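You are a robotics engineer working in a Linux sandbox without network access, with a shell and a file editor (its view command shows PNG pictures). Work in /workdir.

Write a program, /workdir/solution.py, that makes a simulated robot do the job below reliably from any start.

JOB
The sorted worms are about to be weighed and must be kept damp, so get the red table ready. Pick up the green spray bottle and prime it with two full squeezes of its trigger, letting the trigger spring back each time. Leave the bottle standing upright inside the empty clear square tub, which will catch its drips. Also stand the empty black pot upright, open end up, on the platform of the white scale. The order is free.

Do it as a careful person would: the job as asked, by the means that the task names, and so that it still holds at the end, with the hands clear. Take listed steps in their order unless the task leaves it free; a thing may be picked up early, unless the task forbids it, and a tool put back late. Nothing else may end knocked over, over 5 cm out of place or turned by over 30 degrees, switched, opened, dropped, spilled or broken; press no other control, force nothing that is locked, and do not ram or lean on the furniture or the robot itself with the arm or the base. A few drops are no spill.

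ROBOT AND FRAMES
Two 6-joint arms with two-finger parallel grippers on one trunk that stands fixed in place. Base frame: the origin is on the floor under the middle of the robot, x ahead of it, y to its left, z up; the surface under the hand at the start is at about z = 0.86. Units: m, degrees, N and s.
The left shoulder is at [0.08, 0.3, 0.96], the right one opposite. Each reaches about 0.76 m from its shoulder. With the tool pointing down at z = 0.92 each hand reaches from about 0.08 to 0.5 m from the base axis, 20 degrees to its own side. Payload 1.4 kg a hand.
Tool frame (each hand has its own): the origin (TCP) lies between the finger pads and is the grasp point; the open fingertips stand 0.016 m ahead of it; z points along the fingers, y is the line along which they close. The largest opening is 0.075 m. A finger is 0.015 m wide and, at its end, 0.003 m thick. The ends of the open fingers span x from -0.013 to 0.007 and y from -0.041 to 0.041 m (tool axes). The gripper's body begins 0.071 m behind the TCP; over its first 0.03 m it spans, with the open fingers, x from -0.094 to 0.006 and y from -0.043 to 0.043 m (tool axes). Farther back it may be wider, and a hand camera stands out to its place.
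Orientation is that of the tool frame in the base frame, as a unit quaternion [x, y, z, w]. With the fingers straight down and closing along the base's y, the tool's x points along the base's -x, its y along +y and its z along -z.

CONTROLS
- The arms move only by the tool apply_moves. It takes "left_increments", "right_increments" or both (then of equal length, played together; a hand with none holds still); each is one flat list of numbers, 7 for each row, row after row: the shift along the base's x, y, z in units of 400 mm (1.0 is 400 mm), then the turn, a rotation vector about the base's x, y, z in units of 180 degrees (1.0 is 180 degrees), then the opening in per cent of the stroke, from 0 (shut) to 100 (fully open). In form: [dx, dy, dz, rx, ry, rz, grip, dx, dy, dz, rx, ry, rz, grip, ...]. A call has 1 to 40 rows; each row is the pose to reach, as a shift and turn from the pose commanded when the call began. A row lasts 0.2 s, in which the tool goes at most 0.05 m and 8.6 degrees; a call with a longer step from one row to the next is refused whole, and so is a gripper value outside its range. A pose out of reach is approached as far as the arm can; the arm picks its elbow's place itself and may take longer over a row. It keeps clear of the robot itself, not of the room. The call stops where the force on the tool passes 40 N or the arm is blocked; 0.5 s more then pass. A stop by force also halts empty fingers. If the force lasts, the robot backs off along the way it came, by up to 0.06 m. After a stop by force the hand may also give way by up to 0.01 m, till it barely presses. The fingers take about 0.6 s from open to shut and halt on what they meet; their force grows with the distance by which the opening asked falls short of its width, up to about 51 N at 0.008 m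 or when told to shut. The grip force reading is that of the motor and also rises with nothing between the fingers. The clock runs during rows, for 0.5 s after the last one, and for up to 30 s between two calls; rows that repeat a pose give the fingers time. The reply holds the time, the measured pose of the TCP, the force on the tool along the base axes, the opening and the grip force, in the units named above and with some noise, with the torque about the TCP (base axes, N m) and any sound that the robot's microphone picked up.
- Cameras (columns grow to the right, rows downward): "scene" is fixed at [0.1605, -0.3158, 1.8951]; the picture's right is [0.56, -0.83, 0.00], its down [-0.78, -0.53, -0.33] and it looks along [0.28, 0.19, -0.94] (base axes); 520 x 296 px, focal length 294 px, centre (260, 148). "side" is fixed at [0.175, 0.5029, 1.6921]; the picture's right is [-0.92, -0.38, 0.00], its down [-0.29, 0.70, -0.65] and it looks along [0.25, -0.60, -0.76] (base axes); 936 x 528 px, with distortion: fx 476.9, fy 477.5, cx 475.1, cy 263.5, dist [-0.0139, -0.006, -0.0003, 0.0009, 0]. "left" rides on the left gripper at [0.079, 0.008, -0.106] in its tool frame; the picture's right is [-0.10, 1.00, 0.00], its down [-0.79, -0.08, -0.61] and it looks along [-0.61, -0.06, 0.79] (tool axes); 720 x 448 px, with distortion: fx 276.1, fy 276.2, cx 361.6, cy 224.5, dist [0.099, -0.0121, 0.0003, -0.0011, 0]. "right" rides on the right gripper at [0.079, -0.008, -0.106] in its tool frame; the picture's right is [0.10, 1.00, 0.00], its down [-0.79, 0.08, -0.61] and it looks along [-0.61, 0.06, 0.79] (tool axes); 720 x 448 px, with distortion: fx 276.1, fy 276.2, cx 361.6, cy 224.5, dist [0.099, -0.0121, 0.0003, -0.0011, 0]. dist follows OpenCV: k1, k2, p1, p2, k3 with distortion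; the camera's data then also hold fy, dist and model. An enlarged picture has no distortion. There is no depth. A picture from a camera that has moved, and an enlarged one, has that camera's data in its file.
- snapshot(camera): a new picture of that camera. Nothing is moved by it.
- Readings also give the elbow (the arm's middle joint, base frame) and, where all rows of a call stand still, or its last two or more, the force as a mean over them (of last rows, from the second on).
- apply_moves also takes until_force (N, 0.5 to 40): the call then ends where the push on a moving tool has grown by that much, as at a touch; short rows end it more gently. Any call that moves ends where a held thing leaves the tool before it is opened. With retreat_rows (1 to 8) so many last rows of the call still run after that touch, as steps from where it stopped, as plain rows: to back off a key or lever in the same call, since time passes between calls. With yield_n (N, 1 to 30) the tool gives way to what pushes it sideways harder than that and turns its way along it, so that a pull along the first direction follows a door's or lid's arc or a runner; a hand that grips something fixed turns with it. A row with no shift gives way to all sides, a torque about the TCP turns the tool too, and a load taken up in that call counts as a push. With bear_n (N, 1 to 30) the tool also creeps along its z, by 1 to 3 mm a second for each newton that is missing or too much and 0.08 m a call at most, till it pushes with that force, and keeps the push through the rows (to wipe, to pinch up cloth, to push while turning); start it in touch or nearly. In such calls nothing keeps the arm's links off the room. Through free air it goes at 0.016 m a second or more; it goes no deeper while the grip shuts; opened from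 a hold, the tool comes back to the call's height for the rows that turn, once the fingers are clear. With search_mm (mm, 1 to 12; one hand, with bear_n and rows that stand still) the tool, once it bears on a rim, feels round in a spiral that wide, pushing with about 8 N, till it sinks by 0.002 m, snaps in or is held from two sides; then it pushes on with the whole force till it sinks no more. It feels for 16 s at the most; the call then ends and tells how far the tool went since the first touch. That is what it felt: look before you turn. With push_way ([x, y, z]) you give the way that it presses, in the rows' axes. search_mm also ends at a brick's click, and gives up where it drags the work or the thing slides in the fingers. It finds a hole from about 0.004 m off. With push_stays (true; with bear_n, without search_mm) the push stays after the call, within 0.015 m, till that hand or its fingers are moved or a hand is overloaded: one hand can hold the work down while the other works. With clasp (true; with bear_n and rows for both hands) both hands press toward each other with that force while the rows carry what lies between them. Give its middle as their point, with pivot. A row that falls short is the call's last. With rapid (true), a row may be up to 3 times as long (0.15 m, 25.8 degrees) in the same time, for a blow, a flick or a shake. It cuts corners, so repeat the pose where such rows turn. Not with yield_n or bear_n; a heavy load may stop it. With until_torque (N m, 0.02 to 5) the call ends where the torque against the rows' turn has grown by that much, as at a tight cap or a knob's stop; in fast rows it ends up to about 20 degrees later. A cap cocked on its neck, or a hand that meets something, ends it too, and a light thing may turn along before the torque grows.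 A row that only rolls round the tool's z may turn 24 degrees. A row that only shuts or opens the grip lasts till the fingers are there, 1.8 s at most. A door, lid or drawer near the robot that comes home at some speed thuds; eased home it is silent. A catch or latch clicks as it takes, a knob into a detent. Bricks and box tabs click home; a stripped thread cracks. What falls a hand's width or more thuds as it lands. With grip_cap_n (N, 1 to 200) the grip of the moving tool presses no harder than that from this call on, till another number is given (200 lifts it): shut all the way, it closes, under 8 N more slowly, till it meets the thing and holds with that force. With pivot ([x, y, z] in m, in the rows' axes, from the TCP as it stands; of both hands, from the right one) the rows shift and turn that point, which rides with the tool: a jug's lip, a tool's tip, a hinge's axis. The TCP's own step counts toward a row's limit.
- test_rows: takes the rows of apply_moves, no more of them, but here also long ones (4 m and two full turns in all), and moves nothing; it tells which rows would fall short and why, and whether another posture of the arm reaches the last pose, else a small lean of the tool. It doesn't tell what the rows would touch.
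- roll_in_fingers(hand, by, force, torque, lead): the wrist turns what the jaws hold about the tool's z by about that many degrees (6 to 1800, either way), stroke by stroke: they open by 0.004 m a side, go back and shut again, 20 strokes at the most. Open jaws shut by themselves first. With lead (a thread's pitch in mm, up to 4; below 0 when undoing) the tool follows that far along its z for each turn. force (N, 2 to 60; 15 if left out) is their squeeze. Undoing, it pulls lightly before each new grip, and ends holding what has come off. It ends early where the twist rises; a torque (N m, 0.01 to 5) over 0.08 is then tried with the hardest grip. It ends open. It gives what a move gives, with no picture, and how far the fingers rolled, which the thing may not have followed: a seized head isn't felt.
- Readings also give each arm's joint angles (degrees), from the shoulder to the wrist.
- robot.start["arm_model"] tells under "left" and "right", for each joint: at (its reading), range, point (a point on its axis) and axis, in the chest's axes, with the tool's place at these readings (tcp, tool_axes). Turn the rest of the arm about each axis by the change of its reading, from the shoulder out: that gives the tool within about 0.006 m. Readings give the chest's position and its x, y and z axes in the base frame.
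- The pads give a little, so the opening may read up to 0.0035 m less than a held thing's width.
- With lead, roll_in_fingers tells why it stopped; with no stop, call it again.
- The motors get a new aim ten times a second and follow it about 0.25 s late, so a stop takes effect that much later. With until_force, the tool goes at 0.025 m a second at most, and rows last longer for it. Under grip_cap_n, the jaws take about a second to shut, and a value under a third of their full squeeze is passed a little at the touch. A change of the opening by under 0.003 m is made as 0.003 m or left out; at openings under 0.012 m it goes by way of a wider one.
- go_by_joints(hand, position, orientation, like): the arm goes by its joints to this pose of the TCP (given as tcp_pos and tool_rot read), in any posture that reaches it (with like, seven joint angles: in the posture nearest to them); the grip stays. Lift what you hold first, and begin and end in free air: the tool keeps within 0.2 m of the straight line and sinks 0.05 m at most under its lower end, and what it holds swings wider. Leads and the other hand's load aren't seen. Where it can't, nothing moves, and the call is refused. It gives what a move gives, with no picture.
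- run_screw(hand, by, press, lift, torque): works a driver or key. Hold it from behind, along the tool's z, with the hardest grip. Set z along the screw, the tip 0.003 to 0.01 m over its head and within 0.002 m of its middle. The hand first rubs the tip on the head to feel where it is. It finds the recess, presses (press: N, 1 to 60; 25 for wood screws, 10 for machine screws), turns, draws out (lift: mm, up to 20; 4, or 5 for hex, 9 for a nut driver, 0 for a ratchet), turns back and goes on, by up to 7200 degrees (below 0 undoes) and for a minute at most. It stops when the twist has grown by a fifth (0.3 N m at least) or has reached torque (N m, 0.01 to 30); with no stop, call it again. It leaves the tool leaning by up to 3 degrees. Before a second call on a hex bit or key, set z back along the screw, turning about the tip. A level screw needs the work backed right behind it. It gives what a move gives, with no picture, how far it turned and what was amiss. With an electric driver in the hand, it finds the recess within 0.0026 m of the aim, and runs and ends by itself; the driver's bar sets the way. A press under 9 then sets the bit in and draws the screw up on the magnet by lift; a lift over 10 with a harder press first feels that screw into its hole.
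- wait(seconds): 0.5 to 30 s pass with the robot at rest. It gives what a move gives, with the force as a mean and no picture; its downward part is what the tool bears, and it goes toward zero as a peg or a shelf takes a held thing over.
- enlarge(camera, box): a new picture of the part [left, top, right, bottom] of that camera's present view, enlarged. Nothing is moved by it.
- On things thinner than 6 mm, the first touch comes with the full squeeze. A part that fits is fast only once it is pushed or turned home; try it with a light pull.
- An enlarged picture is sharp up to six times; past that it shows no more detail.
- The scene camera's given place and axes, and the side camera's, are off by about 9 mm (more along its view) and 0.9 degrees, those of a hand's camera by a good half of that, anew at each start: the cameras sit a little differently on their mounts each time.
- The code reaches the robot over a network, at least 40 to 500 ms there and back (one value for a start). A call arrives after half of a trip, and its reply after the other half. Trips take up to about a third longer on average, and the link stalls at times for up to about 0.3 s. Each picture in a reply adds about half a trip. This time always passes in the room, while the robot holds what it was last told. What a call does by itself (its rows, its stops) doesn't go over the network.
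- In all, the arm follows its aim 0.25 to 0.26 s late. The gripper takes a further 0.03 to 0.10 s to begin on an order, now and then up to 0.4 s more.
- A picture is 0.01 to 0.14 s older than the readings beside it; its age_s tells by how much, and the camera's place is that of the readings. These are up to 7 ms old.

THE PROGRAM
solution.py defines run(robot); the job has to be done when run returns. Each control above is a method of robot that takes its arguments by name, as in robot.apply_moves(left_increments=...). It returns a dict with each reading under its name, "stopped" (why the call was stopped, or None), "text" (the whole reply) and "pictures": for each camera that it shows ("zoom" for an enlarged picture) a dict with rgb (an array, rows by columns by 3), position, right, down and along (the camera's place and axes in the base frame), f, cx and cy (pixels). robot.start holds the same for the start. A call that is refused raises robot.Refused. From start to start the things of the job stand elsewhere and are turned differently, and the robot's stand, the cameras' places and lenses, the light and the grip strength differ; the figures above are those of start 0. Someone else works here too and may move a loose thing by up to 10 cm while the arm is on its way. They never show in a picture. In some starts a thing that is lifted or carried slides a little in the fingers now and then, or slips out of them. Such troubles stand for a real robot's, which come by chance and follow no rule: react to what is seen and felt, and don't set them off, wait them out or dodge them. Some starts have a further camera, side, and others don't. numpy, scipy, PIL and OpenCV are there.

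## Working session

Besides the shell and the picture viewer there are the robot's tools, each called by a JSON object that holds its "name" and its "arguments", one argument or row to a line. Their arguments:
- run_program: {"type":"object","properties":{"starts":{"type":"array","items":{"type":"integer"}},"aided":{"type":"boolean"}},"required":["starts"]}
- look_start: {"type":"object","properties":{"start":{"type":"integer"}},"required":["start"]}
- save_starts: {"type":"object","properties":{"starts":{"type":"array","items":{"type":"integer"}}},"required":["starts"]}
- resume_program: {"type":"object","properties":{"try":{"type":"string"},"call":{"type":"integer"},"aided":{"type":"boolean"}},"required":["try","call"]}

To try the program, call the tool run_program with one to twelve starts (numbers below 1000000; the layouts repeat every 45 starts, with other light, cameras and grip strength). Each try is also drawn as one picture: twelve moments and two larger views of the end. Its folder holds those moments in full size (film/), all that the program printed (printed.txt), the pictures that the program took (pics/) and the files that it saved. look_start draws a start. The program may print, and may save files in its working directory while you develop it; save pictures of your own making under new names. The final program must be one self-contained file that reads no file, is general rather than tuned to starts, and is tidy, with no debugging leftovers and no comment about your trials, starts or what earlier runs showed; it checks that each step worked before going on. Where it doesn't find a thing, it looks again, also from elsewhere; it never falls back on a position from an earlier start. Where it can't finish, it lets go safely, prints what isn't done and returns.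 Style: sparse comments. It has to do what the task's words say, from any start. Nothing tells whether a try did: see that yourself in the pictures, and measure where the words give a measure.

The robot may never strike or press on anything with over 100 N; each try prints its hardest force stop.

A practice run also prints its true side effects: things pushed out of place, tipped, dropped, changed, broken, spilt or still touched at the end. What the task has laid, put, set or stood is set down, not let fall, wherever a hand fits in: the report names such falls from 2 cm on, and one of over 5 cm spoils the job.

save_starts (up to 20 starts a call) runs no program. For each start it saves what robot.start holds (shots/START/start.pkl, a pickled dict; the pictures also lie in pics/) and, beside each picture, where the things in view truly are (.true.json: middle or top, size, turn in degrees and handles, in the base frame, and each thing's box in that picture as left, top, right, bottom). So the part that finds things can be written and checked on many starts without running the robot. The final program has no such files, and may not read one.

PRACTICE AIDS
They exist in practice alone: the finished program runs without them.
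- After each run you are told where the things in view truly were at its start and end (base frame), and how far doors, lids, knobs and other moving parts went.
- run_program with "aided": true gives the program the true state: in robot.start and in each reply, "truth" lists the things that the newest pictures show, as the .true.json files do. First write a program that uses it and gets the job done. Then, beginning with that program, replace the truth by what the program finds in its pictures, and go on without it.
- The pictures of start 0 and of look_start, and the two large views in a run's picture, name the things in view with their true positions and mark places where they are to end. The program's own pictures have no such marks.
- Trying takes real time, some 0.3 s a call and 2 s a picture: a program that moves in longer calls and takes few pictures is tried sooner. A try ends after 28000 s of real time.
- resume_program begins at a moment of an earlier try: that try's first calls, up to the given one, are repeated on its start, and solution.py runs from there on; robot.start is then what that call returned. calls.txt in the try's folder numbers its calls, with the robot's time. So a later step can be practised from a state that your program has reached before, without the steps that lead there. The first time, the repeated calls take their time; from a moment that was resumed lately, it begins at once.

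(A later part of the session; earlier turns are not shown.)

```bash
cd /workdir; cat > summ.py <<'E'
import pickle, json, glob, os, numpy as np
ss=sorted(int(os.path.basename(p)) for p in glob.glob('shots/*'))
for s in ss:
    if not os.path.exists(f'shots/{s}/start.pkl'): continue
    d=pickle.load(open(f'shots/{s}/start.pkl','rb'))
    T={}
    for f in glob.glob(f'shots/{s}/pics/*.true.json'):
        for t in json.load(open(f))['things']: T[t['name']]=t
    o=f'{s:3d} '
    for n in ['water mister','black pot','scale','clear weighing tub']:
        t=T.get(n)
        o+= f"{n[:5]} {t['centre']} {t['size']} {t['yaw']:.0f} | " if t else n+' none | '
    print(o)
    print('     ', T['black pot']['foot_top_z'], 'L',d['left_tcp_pos'],'R',d['right_tcp_pos'],d['chest position'],list(d['pictures']), np.round(d['pictures']['scene']['position'],2), d['pictures']['scene']['rgb'].shape, d['pictures']['scene']['f'], [n for n in T if n not in ['water mister','black pot','scale','clear weighing tub','water mister trigger','weigh tub','scale platform','tare key','scale power key']])
E
python3 summ.py
```

```text
  0 water [0.727, -0.163, 0.972] [0.099, 0.052, 0.225] -95 | black [0.512, 0.267, 0.936] [0.132, 0.129, 0.153] -154 | scale [0.466, 0.007, 0.875] [0.21, 0.193, 0.03] -61 | clear [0.421, -0.44, 0.899] [0.184, 0.184, 0.078] -55 | 
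      [0.86, 1.013] L [0.3057, 0.3014, 0.889] R [0.499, -0.299, 0.8889] [-0.0001, -0.0001, 0.96] ['scene', 'right', 'left', 'side'] [ 0.16 -0.32  1.9 ] (296, 520, 3) 293.8 []
  1 water [0.824, -0.174, 0.972] [0.099, 0.052, 0.225] -100 | black [0.481, 0.341, 0.936] [0.132, 0.129, 0.153] -45 | scale none | clear [0.535, -0.436, 0.899] [0.184, 0.184, 0.078] 11 | 
      [0.86, 1.013] L [0.3024, 0.3002, 0.8847] R [0.3069, -0.2997, 0.8844] [-0.0, -0.0001, 0.9599] ['scene', 'right', 'left', 'side'] [0.52 0.29 1.95] (296, 520, 3) 237.9 []
  2 water [0.821, -0.161, 0.972] [0.099, 0.052, 0.225] -67 | black [0.439, 0.328, 0.936] [0.132, 0.129, 0.153] -95 | scale [0.596, 0.047, 0.875] [0.21, 0.193, 0.03] 22 | clear [0.522, -0.243, 0.899] [0.184, 0.184, 0.078] 109 | 
      [0.86, 1.013] L [0.485, 0.1947, 0.8888] R [0.3062, -0.298, 0.8845] [0.0, -0.0001, 0.9601] ['scene', 'right', 'left', 'side'] [0.49 0.22 1.93] (296, 520, 3) 291.1 []
  3 water [0.744, -0.107, 0.972] [0.099, 0.052, 0.225] 8 | black [0.383, 0.167, 0.936] [0.132, 0.129, 0.153] 9 | scale none | clear [0.462, -0.33, 0.899] [0.184, 0.184, 0.078] -96 | 
      [0.86, 1.013] L [0.3058, 0.3017, 1.0329] R [0.2374, -0.4606, 1.0336] [0.0002, -0.0, 0.9599] ['scene', 'right', 'left', 'side'] [0.42 0.13 1.91] (296, 520, 3) 309.0 []
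  4 water [0.624, -0.137, 0.972] [0.099, 0.052, 0.225] 107 | black [0.458, 0.278, 0.936] [0.132, 0.129, 0.153] -85 | scale [0.698, 0.1, 0.875] [0.21, 0.193, 0.03] -1 | clear [0.571, -0.307, 0.899] [0.184, 0.184, 0.078] 86 | 
      [0.86, 1.013] L [0.3002, 0.2462, 0.8845] R [0.3056, -0.3005, 0.8845] [0.0001, 0.0003, 0.96] ['scene', 'right', 'left', 'side'] [1.35 0.13 1.92] (296, 520, 3) 406.6 []
  6 water [0.653, -0.07, 0.972] [0.099, 0.052, 0.225] -39 | black [0.443, 0.186, 0.936] [0.132, 0.129, 0.153] 96 | scale none | clear [0.512, -0.291, 0.899] [0.184, 0.184, 0.078] 109 | 
      [0.86, 1.013] L [0.3082, 0.3008, 0.885] R [0.299, -0.2466, 0.8844] [0.0001, -0.0002, 0.9599] ['scene', 'right', 'left', 'side'] [ 0.21 -0.08  1.86] (296, 520, 3) 328.6 []
  7 water [0.571, -0.08, 0.972] [0.099, 0.052, 0.225] 127 | black [0.429, 0.246, 0.936] [0.132, 0.129, 0.153] 49 | scale [0.651, 0.209, 0.875] [0.21, 0.193, 0.03] 79 | clear [0.374, -0.199, 0.899] [0.184, 0.184, 0.078] -12 | 
      [0.86, 1.013] L [0.38, 0.4086, 0.8884] R [0.4981, -0.3007, 0.8869] [-0.0, -0.0001, 0.9601] ['scene', 'right', 'left', 'side'] [ 0.25 -0.12  1.87] (296, 520, 3) 255.2 []
  8 water [0.816, -0.102, 0.972] [0.099, 0.052, 0.225] 152 | black [0.583, 0.282, 0.936] [0.132, 0.129, 0.153] -131 | scale [0.533, -0.042, 0.875] [0.21, 0.193, 0.03] -123 | clear [0.555, -0.378, 0.899] [0.184, 0.184, 0.078] 115 | 
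      [0.86, 1.013] L [0.3985, 0.3028, 0.8849] R [0.3067, -0.3, 0.884] [-0.0001, 0.0, 0.9599] ['scene', 'right', 'left', 'side'] [1.54 0.2  1.83] (296, 520, 3) 406.6 []
  9 water [0.7, 0.139, 0.972] [0.099, 0.052, 0.225] -170 | black [0.391, 0.546, 0.936] [0.132, 0.129, 0.153] 175 | scale [0.625, 0.389, 0.875] [0.21, 0.193, 0.03] 170 | clear [0.377, -0.141, 0.899] [0.184, 0.184, 0.078] 36 | 
      [0.86, 1.013] L [0.3981, 0.2992, 0.8846] R [0.4973, -0.3032, 0.8829] [-0.0001, -0.0, 0.96] ['scene', 'right', 'left', 'side'] [0.13 0.24 1.93] (296, 520, 3) 305.5 []
 10 water [0.641, -0.054, 0.972] [0.099, 0.052, 0.225] -101 | black [0.491, 0.338, 0.936] [0.132, 0.129, 0.153] 159 | scale [0.447, 0.093, 0.875] [0.21, 0.193, 0.03] -126 | clear [0.497, -0.251, 0.899] [0.184, 0.184, 0.078] -66 | 
      [0.86, 1.013] L [0.3062, 0.2977, 0.8844] R [0.2942, -0.3787, 0.8848] [-0.0, -0.0, 0.96] ['scene', 'right', 'left', 'side'] [ 0.24 -0.03  1.91] (296, 520, 3) 396.9 []
 11 water [0.563, -0.086, 0.972] [0.099, 0.052, 0.225] 87 | black [0.518, 0.409, 0.936] [0.132, 0.129, 0.153] -170 | scale [0.595, 0.119, 0.875] [0.21, 0.193, 0.03] 1 | clear [0.46, -0.277, 0.899] [0.184, 0.184, 0.078] -27 | 
      [0.86, 1.013] L [0.3056, 0.2992, 1.0333] R [0.2374, -0.4632, 1.0348] [0.0001, -0.0001, 0.96] ['scene', 'right', 'left', 'side'] [ 0.27 -0.22  1.96] (296, 520, 3) 277.8 []
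 12 water [0.74, -0.225, 0.972] [0.099, 0.052, 0.225] 173 | black [0.448, 0.197, 0.936] [0.132, 0.129, 0.153] -10 | scale [0.693, 0.036, 0.875] [0.21, 0.193, 0.03] 67 | clear [0.455, -0.407, 0.899] [0.184, 0.184, 0.078] -31 | 
      [0.86, 1.013] L [0.3085, 0.3, 0.8859] R [0.3881, -0.2209, 0.8852] [-0.0001, 0.0, 0.96] ['scene', 'right', 'left', 'side'] [0.73 0.52 1.67] (296, 520, 3) 337.8 []
 13 water [0.674, -0.111, 0.972] [0.099, 0.052, 0.225] 20 | black [0.589, 0.328, 0.936] [0.132, 0.129, 0.153] 27 | scale [0.541, 0.089, 0.875] [0.21, 0.193, 0.03] 8 | clear [0.476, -0.274, 0.899] [0.184, 0.184, 0.078] 80 | 
      [0.86, 1.013] L [0.308, 0.3018, 1.0332] R [0.2372, -0.4593, 1.0335] [0.0, -0.0, 0.96] ['scene', 'right', 'left', 'side'] [0.23 0.19 1.93] (296, 520, 3) 344.4 []
 14 water [0.64, -0.11, 0.972] [0.099, 0.052, 0.225] 169 | black [0.341, 0.209, 0.936] [0.132, 0.129, 0.153] 2 | scale [0.634, 0.073, 0.875] [0.21, 0.193, 0.03] -22 | clear [0.44, -0.305, 0.899] [0.184, 0.184, 0.078] 71 | 
      [0.86, 1.013] L [0.4008, 0.3015, 0.8887] R [0.3987, -0.3006, 0.886] [0.0001, -0.0001, 0.96] ['scene', 'right', 'left', 'side'] [-0.06 -1.11  2.19] (296, 520, 3) 406.6 []
 15 water [0.696, -0.17, 0.972] [0.099, 0.052, 0.225] -67 | black [0.484, 0.312, 0.936] [0.132, 0.129, 0.153] 21 | scale [0.571, 0.0, 0.875] [0.21, 0.193, 0.03] 0 | clear [0.534, -0.274, 0.899] [0.184, 0.184, 0.078] -92 | 
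      [0.86, 1.013] L [0.3056, 0.3001, 0.8843] R [0.3025, -0.3004, 0.8844] [-0.0001, -0.0, 0.9601] ['scene', 'right', 'left', 'side'] [0.17 0.16 1.85] (296, 520, 3) 312.9 []
 16 water [0.733, -0.164, 0.972] [0.099, 0.052, 0.225] 90 | black [0.466, 0.294, 0.936] [0.132, 0.129, 0.153] 150 | scale [0.476, -0.045, 0.875] [0.21, 0.193, 0.03] -77 | clear [0.453, -0.46, 0.899] [0.184, 0.184, 0.078] -82 | 
      [0.86, 1.013] L [0.3062, 0.3017, 0.8846] R [0.3067, -0.2998, 0.8842] [-0.0001, 0.0001, 0.96] ['scene', 'right', 'left', 'side'] [ 0.22 -0.32  1.92] (296, 520, 3) 293.1 []
 17 water [0.738, -0.252, 0.972] [0.099, 0.052, 0.225] -55 | black [0.386, 0.142, 0.936] [0.132, 0.129, 0.153] 88 | scale [0.451, -0.127, 0.875] [0.21, 0.193, 0.03] 93 | clear [0.492, -0.448, 0.899] [0.184, 0.184, 0.078] 81 | 
      [0.86, 1.013] L [0.3988, 0.303, 0.8854] R [0.3066, -0.2993, 0.8842] [0.0001, -0.0001, 0.96] ['scene', 'right', 'left', 'side'] [ 0.24 -0.08  1.93] (296, 520, 3) 269.2 []
 18 water [0.754, -0.033, 0.972] [0.099, 0.052, 0.225] -80 | black [0.421, 0.427, 0.936] [0.132, 0.129, 0.153] -19 | scale [0.666, 0.216, 0.875] [0.21, 0.193, 0.03] -50 | clear [0.475, -0.341, 0.899] [0.184, 0.184, 0.078] 18 | 
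      [0.86, 1.013] L [0.3062, 0.2999, 1.032] R [0.2423, -0.4648, 1.034] [-0.0001, 0.0001, 0.9601] ['scene', 'right', 'left', 'side'] [0.22 0.48 2.27] (296, 520, 3) 343.1 []
 20 water [0.667, -0.117, 0.972] [0.099, 0.052, 0.225] -106 | black [0.432, 0.336, 0.936] [0.132, 0.129, 0.153] -125 | scale [0.685, 0.139, 0.875] [0.21, 0.193, 0.03] 94 | clear [0.489, -0.319, 0.899] [0.184, 0.184, 0.078] -32 | 
      [0.86, 1.013] L [0.3061, 0.2982, 1.0333] R [0.2365, -0.4632, 1.0347] [-0.0003, -0.0, 0.9601] ['scene', 'right', 'left', 'side'] [0.58 0.21 1.94] (296, 520, 3) 311.1 []
 21 water [0.707, -0.218, 0.972] [0.099, 0.052, 0.225] 166 | black [0.487, 0.231, 0.936] [0.132, 0.129, 0.153] -143 | scale none | clear [0.417, -0.291, 0.899] [0.184, 0.184, 0.078] 114 | 
      [0.86, 1.013] L [0.3057, 0.2998, 1.0332] R [0.2367, -0.4642, 1.0346] [0.0001, -0.0001, 0.9599] ['scene', 'right', 'left', 'side'] [0.85 0.88 1.77] (296, 520, 3) 406.6 []
 22 water [0.693, -0.067, 0.972] [0.099, 0.052, 0.225] 177 | black [0.385, 0.201, 0.936] [0.132, 0.129, 0.153] -113 | scale [0.646, 0.171, 0.875] [0.21, 0.193, 0.03] 49 | clear [0.492, -0.166, 0.899] [0.184, 0.184, 0.078] 87 | 
      [0.86, 1.013] L [0.4979, 0.3033, 0.8862] R [0.2985, -0.2459, 0.8842] [0.0, 0.0001, 0.9599] ['scene', 'right', 'left', 'side'] [0.29 0.18 1.81] (296, 520, 3) 278.5 ['bait cup', 'sponge', 'bait cup lid', 'small lamp plug']
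 23 water [0.701, -0.066, 0.972] [0.099, 0.052, 0.225] 26 | black [0.563, 0.388, 0.936] [0.132, 0.129, 0.153] 52 | scale none | clear [0.491, -0.31, 0.899] [0.184, 0.184, 0.078] 57 | 
      [0.86, 1.013] L [0.3068, 0.2984, 1.0333] R [0.2361, -0.4624, 1.0337] [0.0, -0.0002, 0.9601] ['scene', 'right', 'left', 'side'] [0.46 0.12 2.03] (296, 520, 3) 259.7 []
 24 water [0.716, -0.118, 0.972] [0.099, 0.052, 0.225] -83 | black [0.571, 0.321, 0.936] [0.132, 0.129, 0.153] 171 | scale [0.605, 0.071, 0.875] [0.21, 0.193, 0.03] -93 | clear [0.554, -0.337, 0.899] [0.184, 0.184, 0.078] 157 | 
      [0.86, 1.013] L [0.3975, 0.2996, 0.8857] R [0.3078, -0.2977, 0.8847] [-0.0002, -0.0, 0.9601] ['scene', 'right', 'left', 'side'] [ 0.44 -0.16  1.94] (296, 520, 3) 272.9 []
 25 water [0.684, -0.154, 0.972] [0.099, 0.052, 0.225] -162 | black [0.51, 0.307, 0.936] [0.132, 0.129, 0.153] 91 | scale [0.663, 0.03, 0.875] [0.21, 0.193, 0.03] 1 | clear [0.498, -0.21, 0.899] [0.184, 0.184, 0.078] 95 | 
      [0.86, 1.013] L [0.3079, 0.3011, 0.8853] R [0.3028, -0.2998, 0.8845] [0.0001, -0.0001, 0.96] ['scene', 'right', 'left', 'side'] [0.42 0.23 1.89] (296, 520, 3) 273.8 []
 26 water [0.702, -0.102, 0.972] [0.099, 0.052, 0.225] 72 | black [0.481, 0.362, 0.936] [0.132, 0.129, 0.153] -99 | scale [0.639, 0.07, 0.875] [0.21, 0.193, 0.03] -90 | clear [0.475, -0.166, 0.899] [0.184, 0.184, 0.078] -103 | 
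      [0.86, 1.013] L [0.3056, 0.2979, 0.8855] R [0.3776, -0.4089, 0.8855] [-0.0, 0.0001, 0.9598] ['scene', 'right', 'left', 'side'] [0.25 0.09 1.92] (296, 520, 3) 322.0 []
 27 water [0.713, -0.106, 0.972] [0.099, 0.052, 0.225] 124 | black [0.486, 0.284, 0.936] [0.132, 0.129, 0.153] 98 | scale [0.469, 0.032, 0.875] [0.21, 0.193, 0.03] 41 | clear [0.459, -0.298, 0.899] [0.184, 0.184, 0.078] 70 | 
      [0.86, 1.013] L [0.3035, 0.3013, 0.8862] R [0.3973, -0.3023, 0.8856] [-0.0001, 0.0001, 0.9599] ['scene', 'right', 'left', 'side'] [0.87 0.82 1.83] (296, 520, 3) 406.6 []
 28 water [0.743, -0.183, 0.972] [0.099, 0.052, 0.225] -132 | black [0.432, 0.173, 0.936] [0.132, 0.129, 0.153] -151 | scale none | clear [0.438, -0.255, 0.899] [0.184, 0.184, 0.078] 132 | 
      [0.86, 1.013] L [0.3053, 0.2994, 1.0316] R [0.2367, -0.4629, 1.0344] [-0.0001, -0.0001, 0.96] ['scene', 'right', 'left', 'side'] [ 0.26 -0.02  1.91] (296, 520, 3) 244.1 []
 29 water [0.683, -0.037, 0.972] [0.099, 0.052, 0.225] -71 | black [0.543, 0.331, 0.936] [0.132, 0.129, 0.153] -85 | scale [0.484, 0.093, 0.875] [0.21, 0.193, 0.03] 86 | clear [0.465, -0.206, 0.899] [0.184, 0.184, 0.078] 30 | 
      [0.86, 1.013] L [0.3077, 0.3005, 0.8861] R [0.3795, -0.4097, 0.8858] [0.0001, -0.0001, 0.96] ['scene', 'right', 'left', 'side'] [ 0.2  -0.03  1.89] (296, 520, 3) 358.3 []
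 30 water [0.703, -0.164, 0.972] [0.099, 0.052, 0.225] -9 | black [0.397, 0.256, 0.936] [0.132, 0.129, 0.153] 176 | scale [0.487, -0.021, 0.875] [0.21, 0.193, 0.03] 33 | clear [0.502, -0.342, 0.899] [0.184, 0.184, 0.078] 119 | 
      [0.86, 1.013] L [0.305, 0.3, 1.0329] R [0.2372, -0.4625, 1.0344] [-0.0, 0.0, 0.9601] ['scene', 'right', 'left', 'side'] [0.45 0.24 1.91] (296, 520, 3) 315.2 []
 31 water [0.711, -0.038, 0.972] [0.099, 0.052, 0.225] 161 | black [0.617, 0.332, 0.936] [0.132, 0.129, 0.153] 166 | scale [0.523, 0.068, 0.875] [0.21, 0.193, 0.03] 89 | clear [0.523, -0.24, 0.899] [0.184, 0.184, 0.078] 1 | 
      [0.86, 1.013] L [0.3946, 0.2992, 0.8881] R [0.3055, -0.3007, 0.8845] [0.0001, 0.0001, 0.96] ['scene', 'right', 'left', 'side'] [0.28 0.94 1.85] (296, 520, 3) 406.6 []
 32 water [0.674, -0.184, 0.972] [0.099, 0.052, 0.225] -170 | black [0.452, 0.339, 0.936] [0.132, 0.129, 0.153] -137 | scale [0.737, 0.008, 0.875] [0.21, 0.193, 0.03] -83 | clear [0.487, -0.412, 0.899] [0.184, 0.184, 0.078] 104 | 
      [0.86, 1.013] L [0.3017, 0.2452, 0.8855] R [0.3892, -0.2223, 0.8857] [0.0001, -0.0, 0.9601] ['scene', 'right', 'left', 'side'] [0.48 0.15 1.99] (296, 520, 3) 243.7 []
 33 water [0.713, -0.105, 0.972] [0.099, 0.052, 0.225] -88 | black [0.487, 0.367, 0.936] [0.132, 0.129, 0.153] 109 | scale [0.682, 0.076, 0.875] [0.21, 0.193, 0.03] 179 | clear [0.581, -0.291, 0.899] [0.184, 0.184, 0.078] 97 | 
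      [0.86, 1.013] L [0.3042, 0.3003, 0.8885] R [0.3065, -0.3025, 0.8847] [0.0001, 0.0002, 0.96] ['scene', 'right', 'left', 'side'] [0.31 0.32 1.89] (296, 520, 3) 250.5 []
 34 water [0.828, -0.16, 0.972] [0.099, 0.052, 0.225] -157 | black [0.437, 0.264, 0.936] [0.132, 0.129, 0.153] 100 | scale none | clear [0.569, -0.282, 0.899] [0.184, 0.184, 0.078] 174 | 
      [0.86, 1.013] L [0.3776, 0.4092, 0.8854] R [0.3057, -0.3025, 0.8845] [-0.0002, 0.0, 0.9599] ['scene', 'right', 'left', 'side'] [0.2  0.06 1.87] (296, 520, 3) 255.9 []
 36 water [0.736, -0.284, 0.972] [0.099, 0.052, 0.225] -46 | black [0.52, 0.202, 0.936] [0.132, 0.129, 0.153] -40 | scale [0.506, -0.118, 0.875] [0.21, 0.193, 0.03] -63 | clear [0.393, -0.47, 0.899] [0.184, 0.184, 0.078] -134 | 
      [0.86, 1.013] L [0.308, 0.2997, 0.8876] R [0.4975, -0.2984, 0.8871] [0.0002, 0.0002, 0.96] ['scene', 'right', 'left', 'side'] [ 0.16 -0.15  1.93] (296, 520, 3) 315.7 []
 37 water [0.717, -0.109, 0.972] [0.099, 0.052, 0.225] 26 | black [0.447, 0.321, 0.936] [0.132, 0.129, 0.153] -153 | scale [0.79, 0.084, 0.875] [0.21, 0.193, 0.03] 78 | clear [0.51, -0.158, 0.899] [0.184, 0.184, 0.078] 97 | 
      [0.86, 1.013] L [0.4841, 0.1973, 0.8876] R [0.3056, -0.3018, 0.8843] [-0.0, -0.0, 0.96] ['scene', 'right', 'left', 'side'] [0.25 0.28 1.86] (296, 520, 3) 263.5 []
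 38 water [0.641, -0.161, 0.972] [0.099, 0.052, 0.225] 26 | black [0.386, 0.223, 0.936] [0.132, 0.129, 0.153] 179 | scale none | clear [0.415, -0.244, 0.899] [0.184, 0.184, 0.078] 72 | 
      [0.86, 1.013] L [0.3054, 0.2993, 1.033] R [0.2364, -0.4641, 1.0346] [-0.0, -0.0, 0.9601] ['scene', 'right', 'left', 'side'] [ 0.4  -0.02  1.94] (296, 520, 3) 348.5 []
 40 water [0.799, -0.093, 0.972] [0.099, 0.052, 0.225] 89 | black [0.663, 0.349, 0.936] [0.132, 0.129, 0.153] -13 | scale [0.519, 0.059, 0.875] [0.21, 0.193, 0.03] 40 | clear [0.549, -0.255, 0.899] [0.184, 0.184, 0.078] -59 | 
      [0.86, 1.013] L [0.3942, 0.2991, 0.8872] R [0.3067, -0.3008, 0.8848] [0.0001, 0.0, 0.96] ['scene', 'right', 'left', 'side'] [ 0.4  -0.12  1.91] (296, 520, 3) 262.1 []
 41 water [0.692, -0.162, 0.972] [0.099, 0.052, 0.225] 112 | black [0.454, 0.336, 0.936] [0.132, 0.129, 0.153] -180 | scale [0.467, 0.048, 0.875] [0.21, 0.193, 0.03] -25 | clear [0.514, -0.289, 0.899] [0.184, 0.184, 0.078] -93 | 
      [0.86, 1.013] L [0.3007, 0.2469, 0.8849] R [0.3056, -0.2978, 0.8845] [0.0001, -0.0, 0.96] ['scene', 'right', 'left', 'side'] [0.32 0.07 1.92] (296, 520, 3) 337.4 []
 42 water [0.668, -0.107, 0.972] [0.099, 0.052, 0.225] -67 | black [0.525, 0.303, 0.936] [0.132, 0.129, 0.153] -59 | scale none | clear [0.5, -0.358, 0.899] [0.184, 0.184, 0.078] -9 | 
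      [0.86, 1.013] L [0.3055, 0.3025, 0.8849] R [0.3081, -0.3008, 0.8853] [0.0001, -0.0002, 0.9601] ['scene', 'right', 'left', 'side'] [ 0.43 -0.18  1.93] (296, 520, 3) 250.0 []
 43 water [0.71, -0.11, 0.972] [0.099, 0.052, 0.225] -92 | black [0.485, 0.377, 0.936] [0.132, 0.129, 0.153] 115 | scale none | clear [0.504, -0.191, 0.899] [0.184, 0.184, 0.078] -31 | 
      [0.86, 1.013] L [0.306, 0.3003, 0.8846] R [0.3083, -0.3002, 0.8847] [-0.0001, -0.0001, 0.9601] ['scene', 'right', 'left', 'side'] [0.43 0.13 1.95] (296, 520, 3) 247.3 []
 44 water [0.671, -0.084, 0.972] [0.099, 0.052, 0.225] 109 | black [0.451, 0.362, 0.936] [0.132, 0.129, 0.153] 146 | scale [0.782, 0.139, 0.875] [0.21, 0.193, 0.03] 155 | clear [0.481, -0.261, 0.899] [0.184, 0.184, 0.078] 132 | 
      [0.86, 1.013] L [0.3874, 0.2226, 0.8894] R [0.2932, -0.3785, 0.8843] [0.0, -0.0001, 0.9602] ['scene', 'right', 'left', 'side'] [ 0.09 -0.06  2.26] (296, 520, 3) 406.6 []
 45 water [0.727, -0.163, 0.972] [0.099, 0.052, 0.225] -95 | black [0.512, 0.267, 0.936] [0.132, 0.129, 0.153] -154 | scale [0.466, 0.007, 0.875] [0.21, 0.193, 0.03] -61 | clear [0.421, -0.44, 0.899] [0.184, 0.184, 0.078] -55 | 
      [0.86, 1.013] L [0.306, 0.3019, 0.8881] R [0.499, -0.3009, 0.8879] [-0.0, 0.0, 0.9598] ['scene', 'right', 'left', 'side'] [ 0.33 -0.08  1.96] (296, 520, 3) 354.4 []
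 46 water [0.824, -0.174, 0.972] [0.099, 0.052, 0.225] -100 | black [0.481, 0.341, 0.936] [0.132, 0.129, 0.153] -45 | scale none | clear [0.535, -0.436, 0.899] [0.184, 0.184, 0.078] 11 | 
      [0.86, 1.013] L [0.3022, 0.3011, 0.8865] R [0.3069, -0.2979, 0.8846] [0.0001, 0.0001, 0.9598] ['scene', 'right', 'left', 'side'] [0.4  0.14 1.98] (296, 520, 3) 233.9 []
 47 water [0.821, -0.161, 0.972] [0.099, 0.052, 0.225] -67 | black [0.439, 0.328, 0.936] [0.132, 0.129, 0.153] -95 | scale [0.596, 0.047, 0.875] [0.21, 0.193, 0.03] 22 | clear [0.522, -0.243, 0.899] [0.184, 0.184, 0.078] 109 | 
      [0.86, 1.013] L [0.4848, 0.1956, 0.8891] R [0.3062, -0.2982, 0.8843] [0.0001, -0.0, 0.96] ['scene', 'right', 'left', 'side'] [0.4  0.12 1.94] (296, 520, 3) 204.8 []
 48 water [0.744, -0.107, 0.972] [0.099, 0.052, 0.225] 8 | black [0.383, 0.167, 0.936] [0.132, 0.129, 0.153] 9 | scale none | clear [0.462, -0.33, 0.899] [0.184, 0.184, 0.078] -96 | 
      [0.86, 1.013] L [0.3056, 0.2979, 1.0329] R [0.2373, -0.4606, 1.0336] [-0.0, 0.0001, 0.9599] ['scene', 'right', 'left', 'side'] [0.21 0.11 1.87] (296, 520, 3) 254.1 []
 49 water [0.624, -0.137, 0.972] [0.099, 0.052, 0.225] 107 | black [0.458, 0.278, 0.936] [0.132, 0.129, 0.153] -85 | scale [0.698, 0.1, 0.875] [0.21, 0.193, 0.03] -1 | clear [0.571, -0.307, 0.899] [0.184, 0.184, 0.078] 86 | 
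      [0.86, 1.013] L [0.3001, 0.2439, 0.8852] R [0.3055, -0.3005, 0.8845] [-0.0002, -0.0, 0.9603] ['scene', 'right', 'left', 'side'] [ 0.37 -0.11  1.91] (296, 520, 3) 320.6 []
 50 water [0.626, -0.136, 0.972] [0.099, 0.052, 0.225] 75 | black [0.425, 0.159, 0.936] [0.132, 0.129, 0.153] 65 | scale [0.653, 0.091, 0.875] [0.21, 0.193, 0.03] 150 | clear [0.391, -0.211, 0.899] [0.184, 0.184, 0.078] 142 | 
      [0.86, 1.013] L [0.3982, 0.3017, 0.8873] R [0.4982, -0.3036, 0.8869] [-0.0001, 0.0001, 0.96] ['scene', 'right', 'left', 'side'] [0.37 0.24 1.82] (296, 520, 3) 347.9 []
 51 water [0.653, -0.07, 0.972] [0.099, 0.052, 0.225] -39 | black [0.443, 0.186, 0.936] [0.132, 0.129, 0.153] 96 | scale none | clear [0.512, -0.291, 0.899] [0.184, 0.184, 0.078] 109 | 
      [0.86, 1.013] L [0.3084, 0.3025, 0.8848] R [0.2988, -0.246, 0.8842] [-0.0002, -0.0, 0.9601] ['scene', 'right', 'left', 'side'] [ 0.39 -0.29  1.88] (296, 520, 3) 281.9 []
 52 water [0.571, -0.08, 0.972] [0.099, 0.052, 0.225] 127 | black [0.429, 0.246, 0.936] [0.132, 0.129, 0.153] 49 | scale [0.651, 0.209, 0.875] [0.21, 0.193, 0.03] 79 | clear [0.374, -0.199, 0.899] [0.184, 0.184, 0.078] -12 | 
      [0.86, 1.013] L [0.3787, 0.4085, 0.8881] R [0.498, -0.3005, 0.8871] [0.0001, -0.0, 0.9601] ['scene', 'right', 'left', 'side'] [1.04 0.2  1.62] (296, 520, 3) 319.6 []
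 53 water [0.816, -0.102, 0.972] [0.099, 0.052, 0.225] 152 | black [0.583, 0.282, 0.936] [0.132, 0.129, 0.153] -131 | scale [0.533, -0.042, 0.875] [0.21, 0.193, 0.03] -123 | clear [0.555, -0.378, 0.899] [0.184, 0.184, 0.078] 115 | 
      [0.86, 1.013] L [0.3984, 0.3011, 0.8857] R [0.3065, -0.3002, 0.8843] [0.0, 0.0, 0.9601] ['scene', 'right', 'left', 'side'] [ 0.47 -0.43  2.24] (296, 520, 3) 387.3 []
 54 water [0.7, 0.139, 0.972] [0.099, 0.052, 0.225] -170 | black [0.391, 0.546, 0.936] [0.132, 0.129, 0.153] 175 | scale [0.625, 0.389, 0.875] [0.21, 0.193, 0.03] 170 | clear [0.377, -0.141, 0.899] [0.184, 0.184, 0.078] 36 | 
      [0.86, 1.013] L [0.3978, 0.2997, 0.8845] R [0.4971, -0.3027, 0.883] [-0.0002, -0.0, 0.96] ['scene', 'right', 'left', 'side'] [0.19 0.36 1.93] (296, 520, 3) 254.6 []
 55 water [0.641, -0.054, 0.972] [0.099, 0.052, 0.225] -101 | black [0.491, 0.338, 0.936] [0.132, 0.129, 0.153] 159 | scale [0.447, 0.093, 0.875] [0.21, 0.193, 0.03] -126 | clear [0.497, -0.251, 0.899] [0.184, 0.184, 0.078] -66 | 
      [0.86, 1.013] L [0.3062, 0.3008, 0.8845] R [0.2941, -0.3791, 0.8845] [-0.0001, 0.0001, 0.9602] ['scene', 'right', 'left', 'side'] [0.12 0.02 1.88] (296, 520, 3) 406.6 []
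 56 water [0.563, -0.086, 0.972] [0.099, 0.052, 0.225] 87 | black [0.518, 0.409, 0.936] [0.132, 0.129, 0.153] -170 | scale [0.595, 0.119, 0.875] [0.21, 0.193, 0.03] 1 | clear [0.46, -0.277, 0.899] [0.184, 0.184, 0.078] -27 | 
      [0.86, 1.013] L [0.3056, 0.2981, 1.0332] R [0.2371, -0.4632, 1.0345] [-0.0, 0.0001, 0.9598] ['scene', 'right', 'left', 'side'] [0.14 0.12 1.95] (296, 520, 3) 403.6 []
```

```bash
cd /workdir; mkdir -p view; cat > mont.py <<'E'
import sys, cv2, numpy as np
def mont(files, out, cols, scale=1.0, labels=None):
    ims=[]
    for i,f in enumerate(files):
        im=cv2.imread(f) if isinstance(f,str) else f.copy()
        if scale!=1: im=cv2.resize(im,None,fx=scale,fy=scale,interpolation=cv2.INTER_AREA if scale<1 else cv2.INTER_CUBIC)
        if labels: cv2.putText(im,str(labels[i]),(4,16),0,0.55,(0,255,255),2)
        ims.append(im)
    h=max(i.shape[0] for i in ims); w=max(i.shape[1] for i in ims)
    rows=(len(ims)+cols-1)//cols
    M=np.zeros((rows*h,cols*w,3),np.uint8)
    for k,im in enumerate(ims): M[k//cols*h:k//cols*h+im.shape[0],k%cols*w:k%cols*w+im.shape[1]]=im
    cv2.imwrite(out,M)
E
python3 -c "
from mont import *
ss=[1,2,3,4,6,7,8,9,10,11,12,13]
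mont([f'shots/{s}/pics/000_scene.png' for s in ss],'view/a.png',3,1,ss)
ss=[1,2,3,4,6,7]
mont([f'shots/{s}/pics/000_side.png' for s in ss],'view/b.png',2,1,ss)
"
```

```text
(no output)
```

View /workdir/view/a.png

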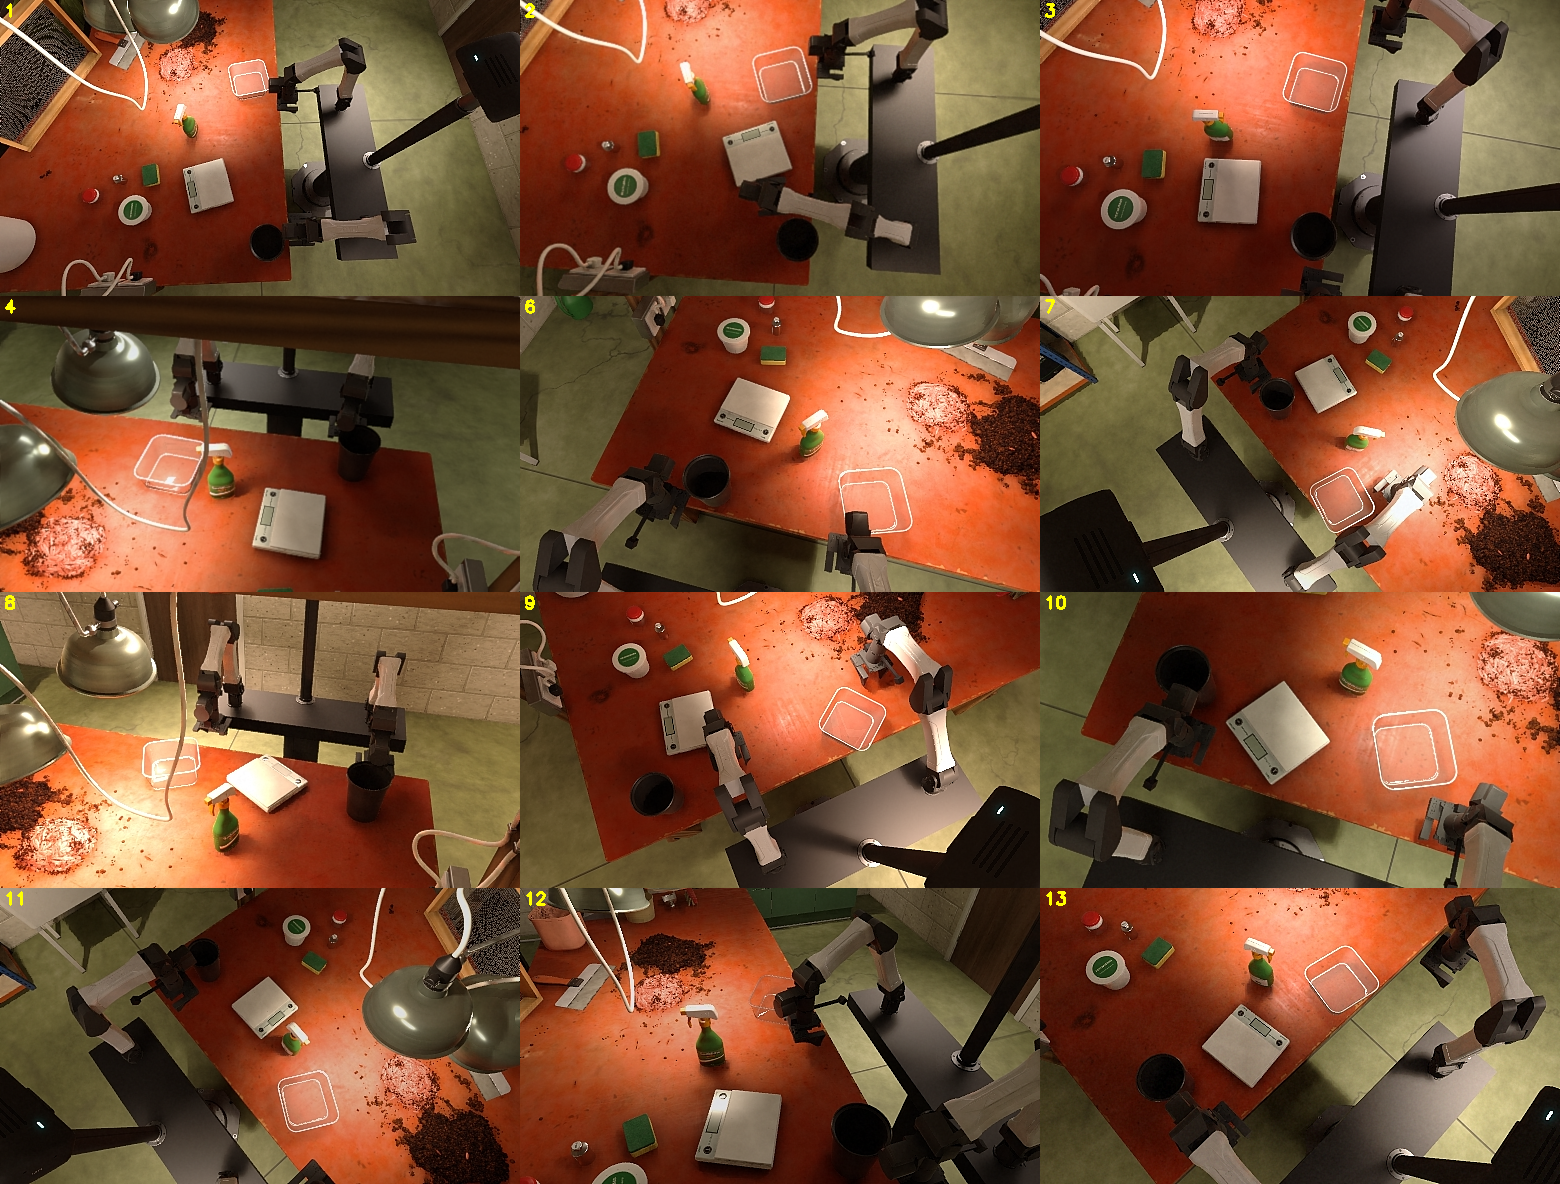

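View /workdir/view/b.png

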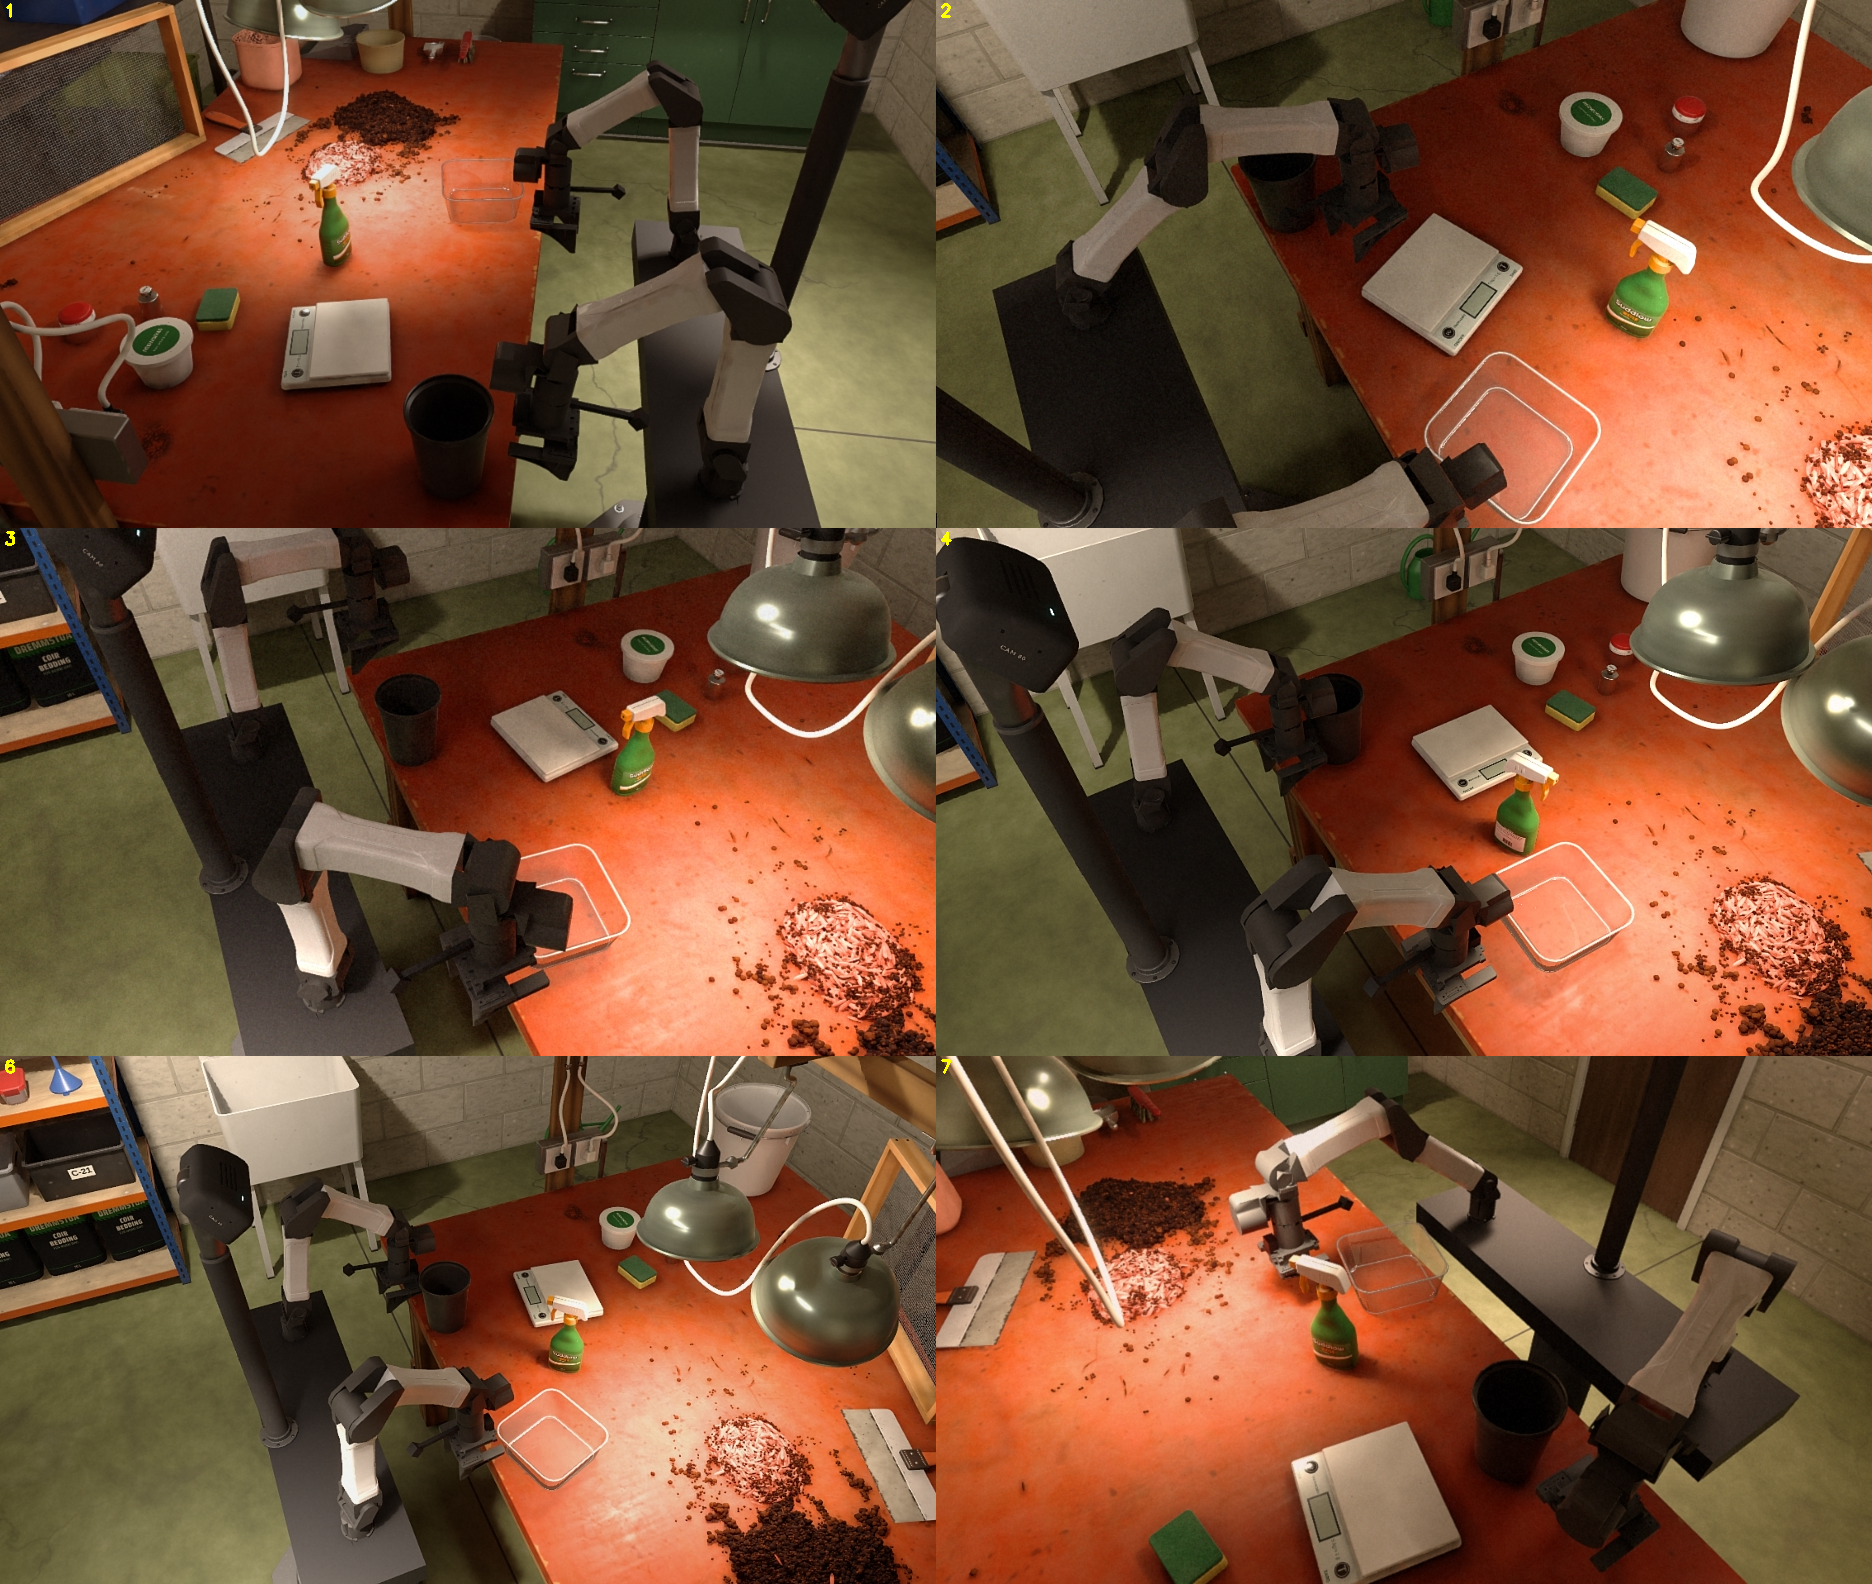

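```bash
cd /workdir; cat > solution.py <<'E'
import numpy as np, cv2, pickle
def proj(p, X):
    d=np.asarray(X)-p['position']
    z=d@p['along']
    return np.array([p['cx']+p['f']*(d@p['right'])/z, p['cy']+p['f']*(d@p['down'])/z]), z
def run(robot):
    s=robot.start
    print(s.keys())
    print(s['truth'])
    T={t['name']:t for t in s['truth']} if isinstance(s['truth'],list) else {t['name']:t for t in s['truth']['things']}
    for cam in ['side','scene']:
        p=s['pictures'][cam]
        for X,r in [(T['water mister']['centre'],0.14),(np.array(s['right_tcp_pos'])+[0.03,0,0.1],0.2)]:
            u,z=proj(p,X); h=r*p['f']/z
            try:
                o=robot.enlarge(camera=cam,box=[int(u[0]-h),int(u[1]-h),int(u[0]+h),int(u[1]+h)])
            except Exception as e:
                print(e); continue
            print(o['text'], {k:(v if k!='rgb' else v.shape) for k,v in o['pictures']['zoom'].items()}, u, h)
E
```

```text
(no output)
```

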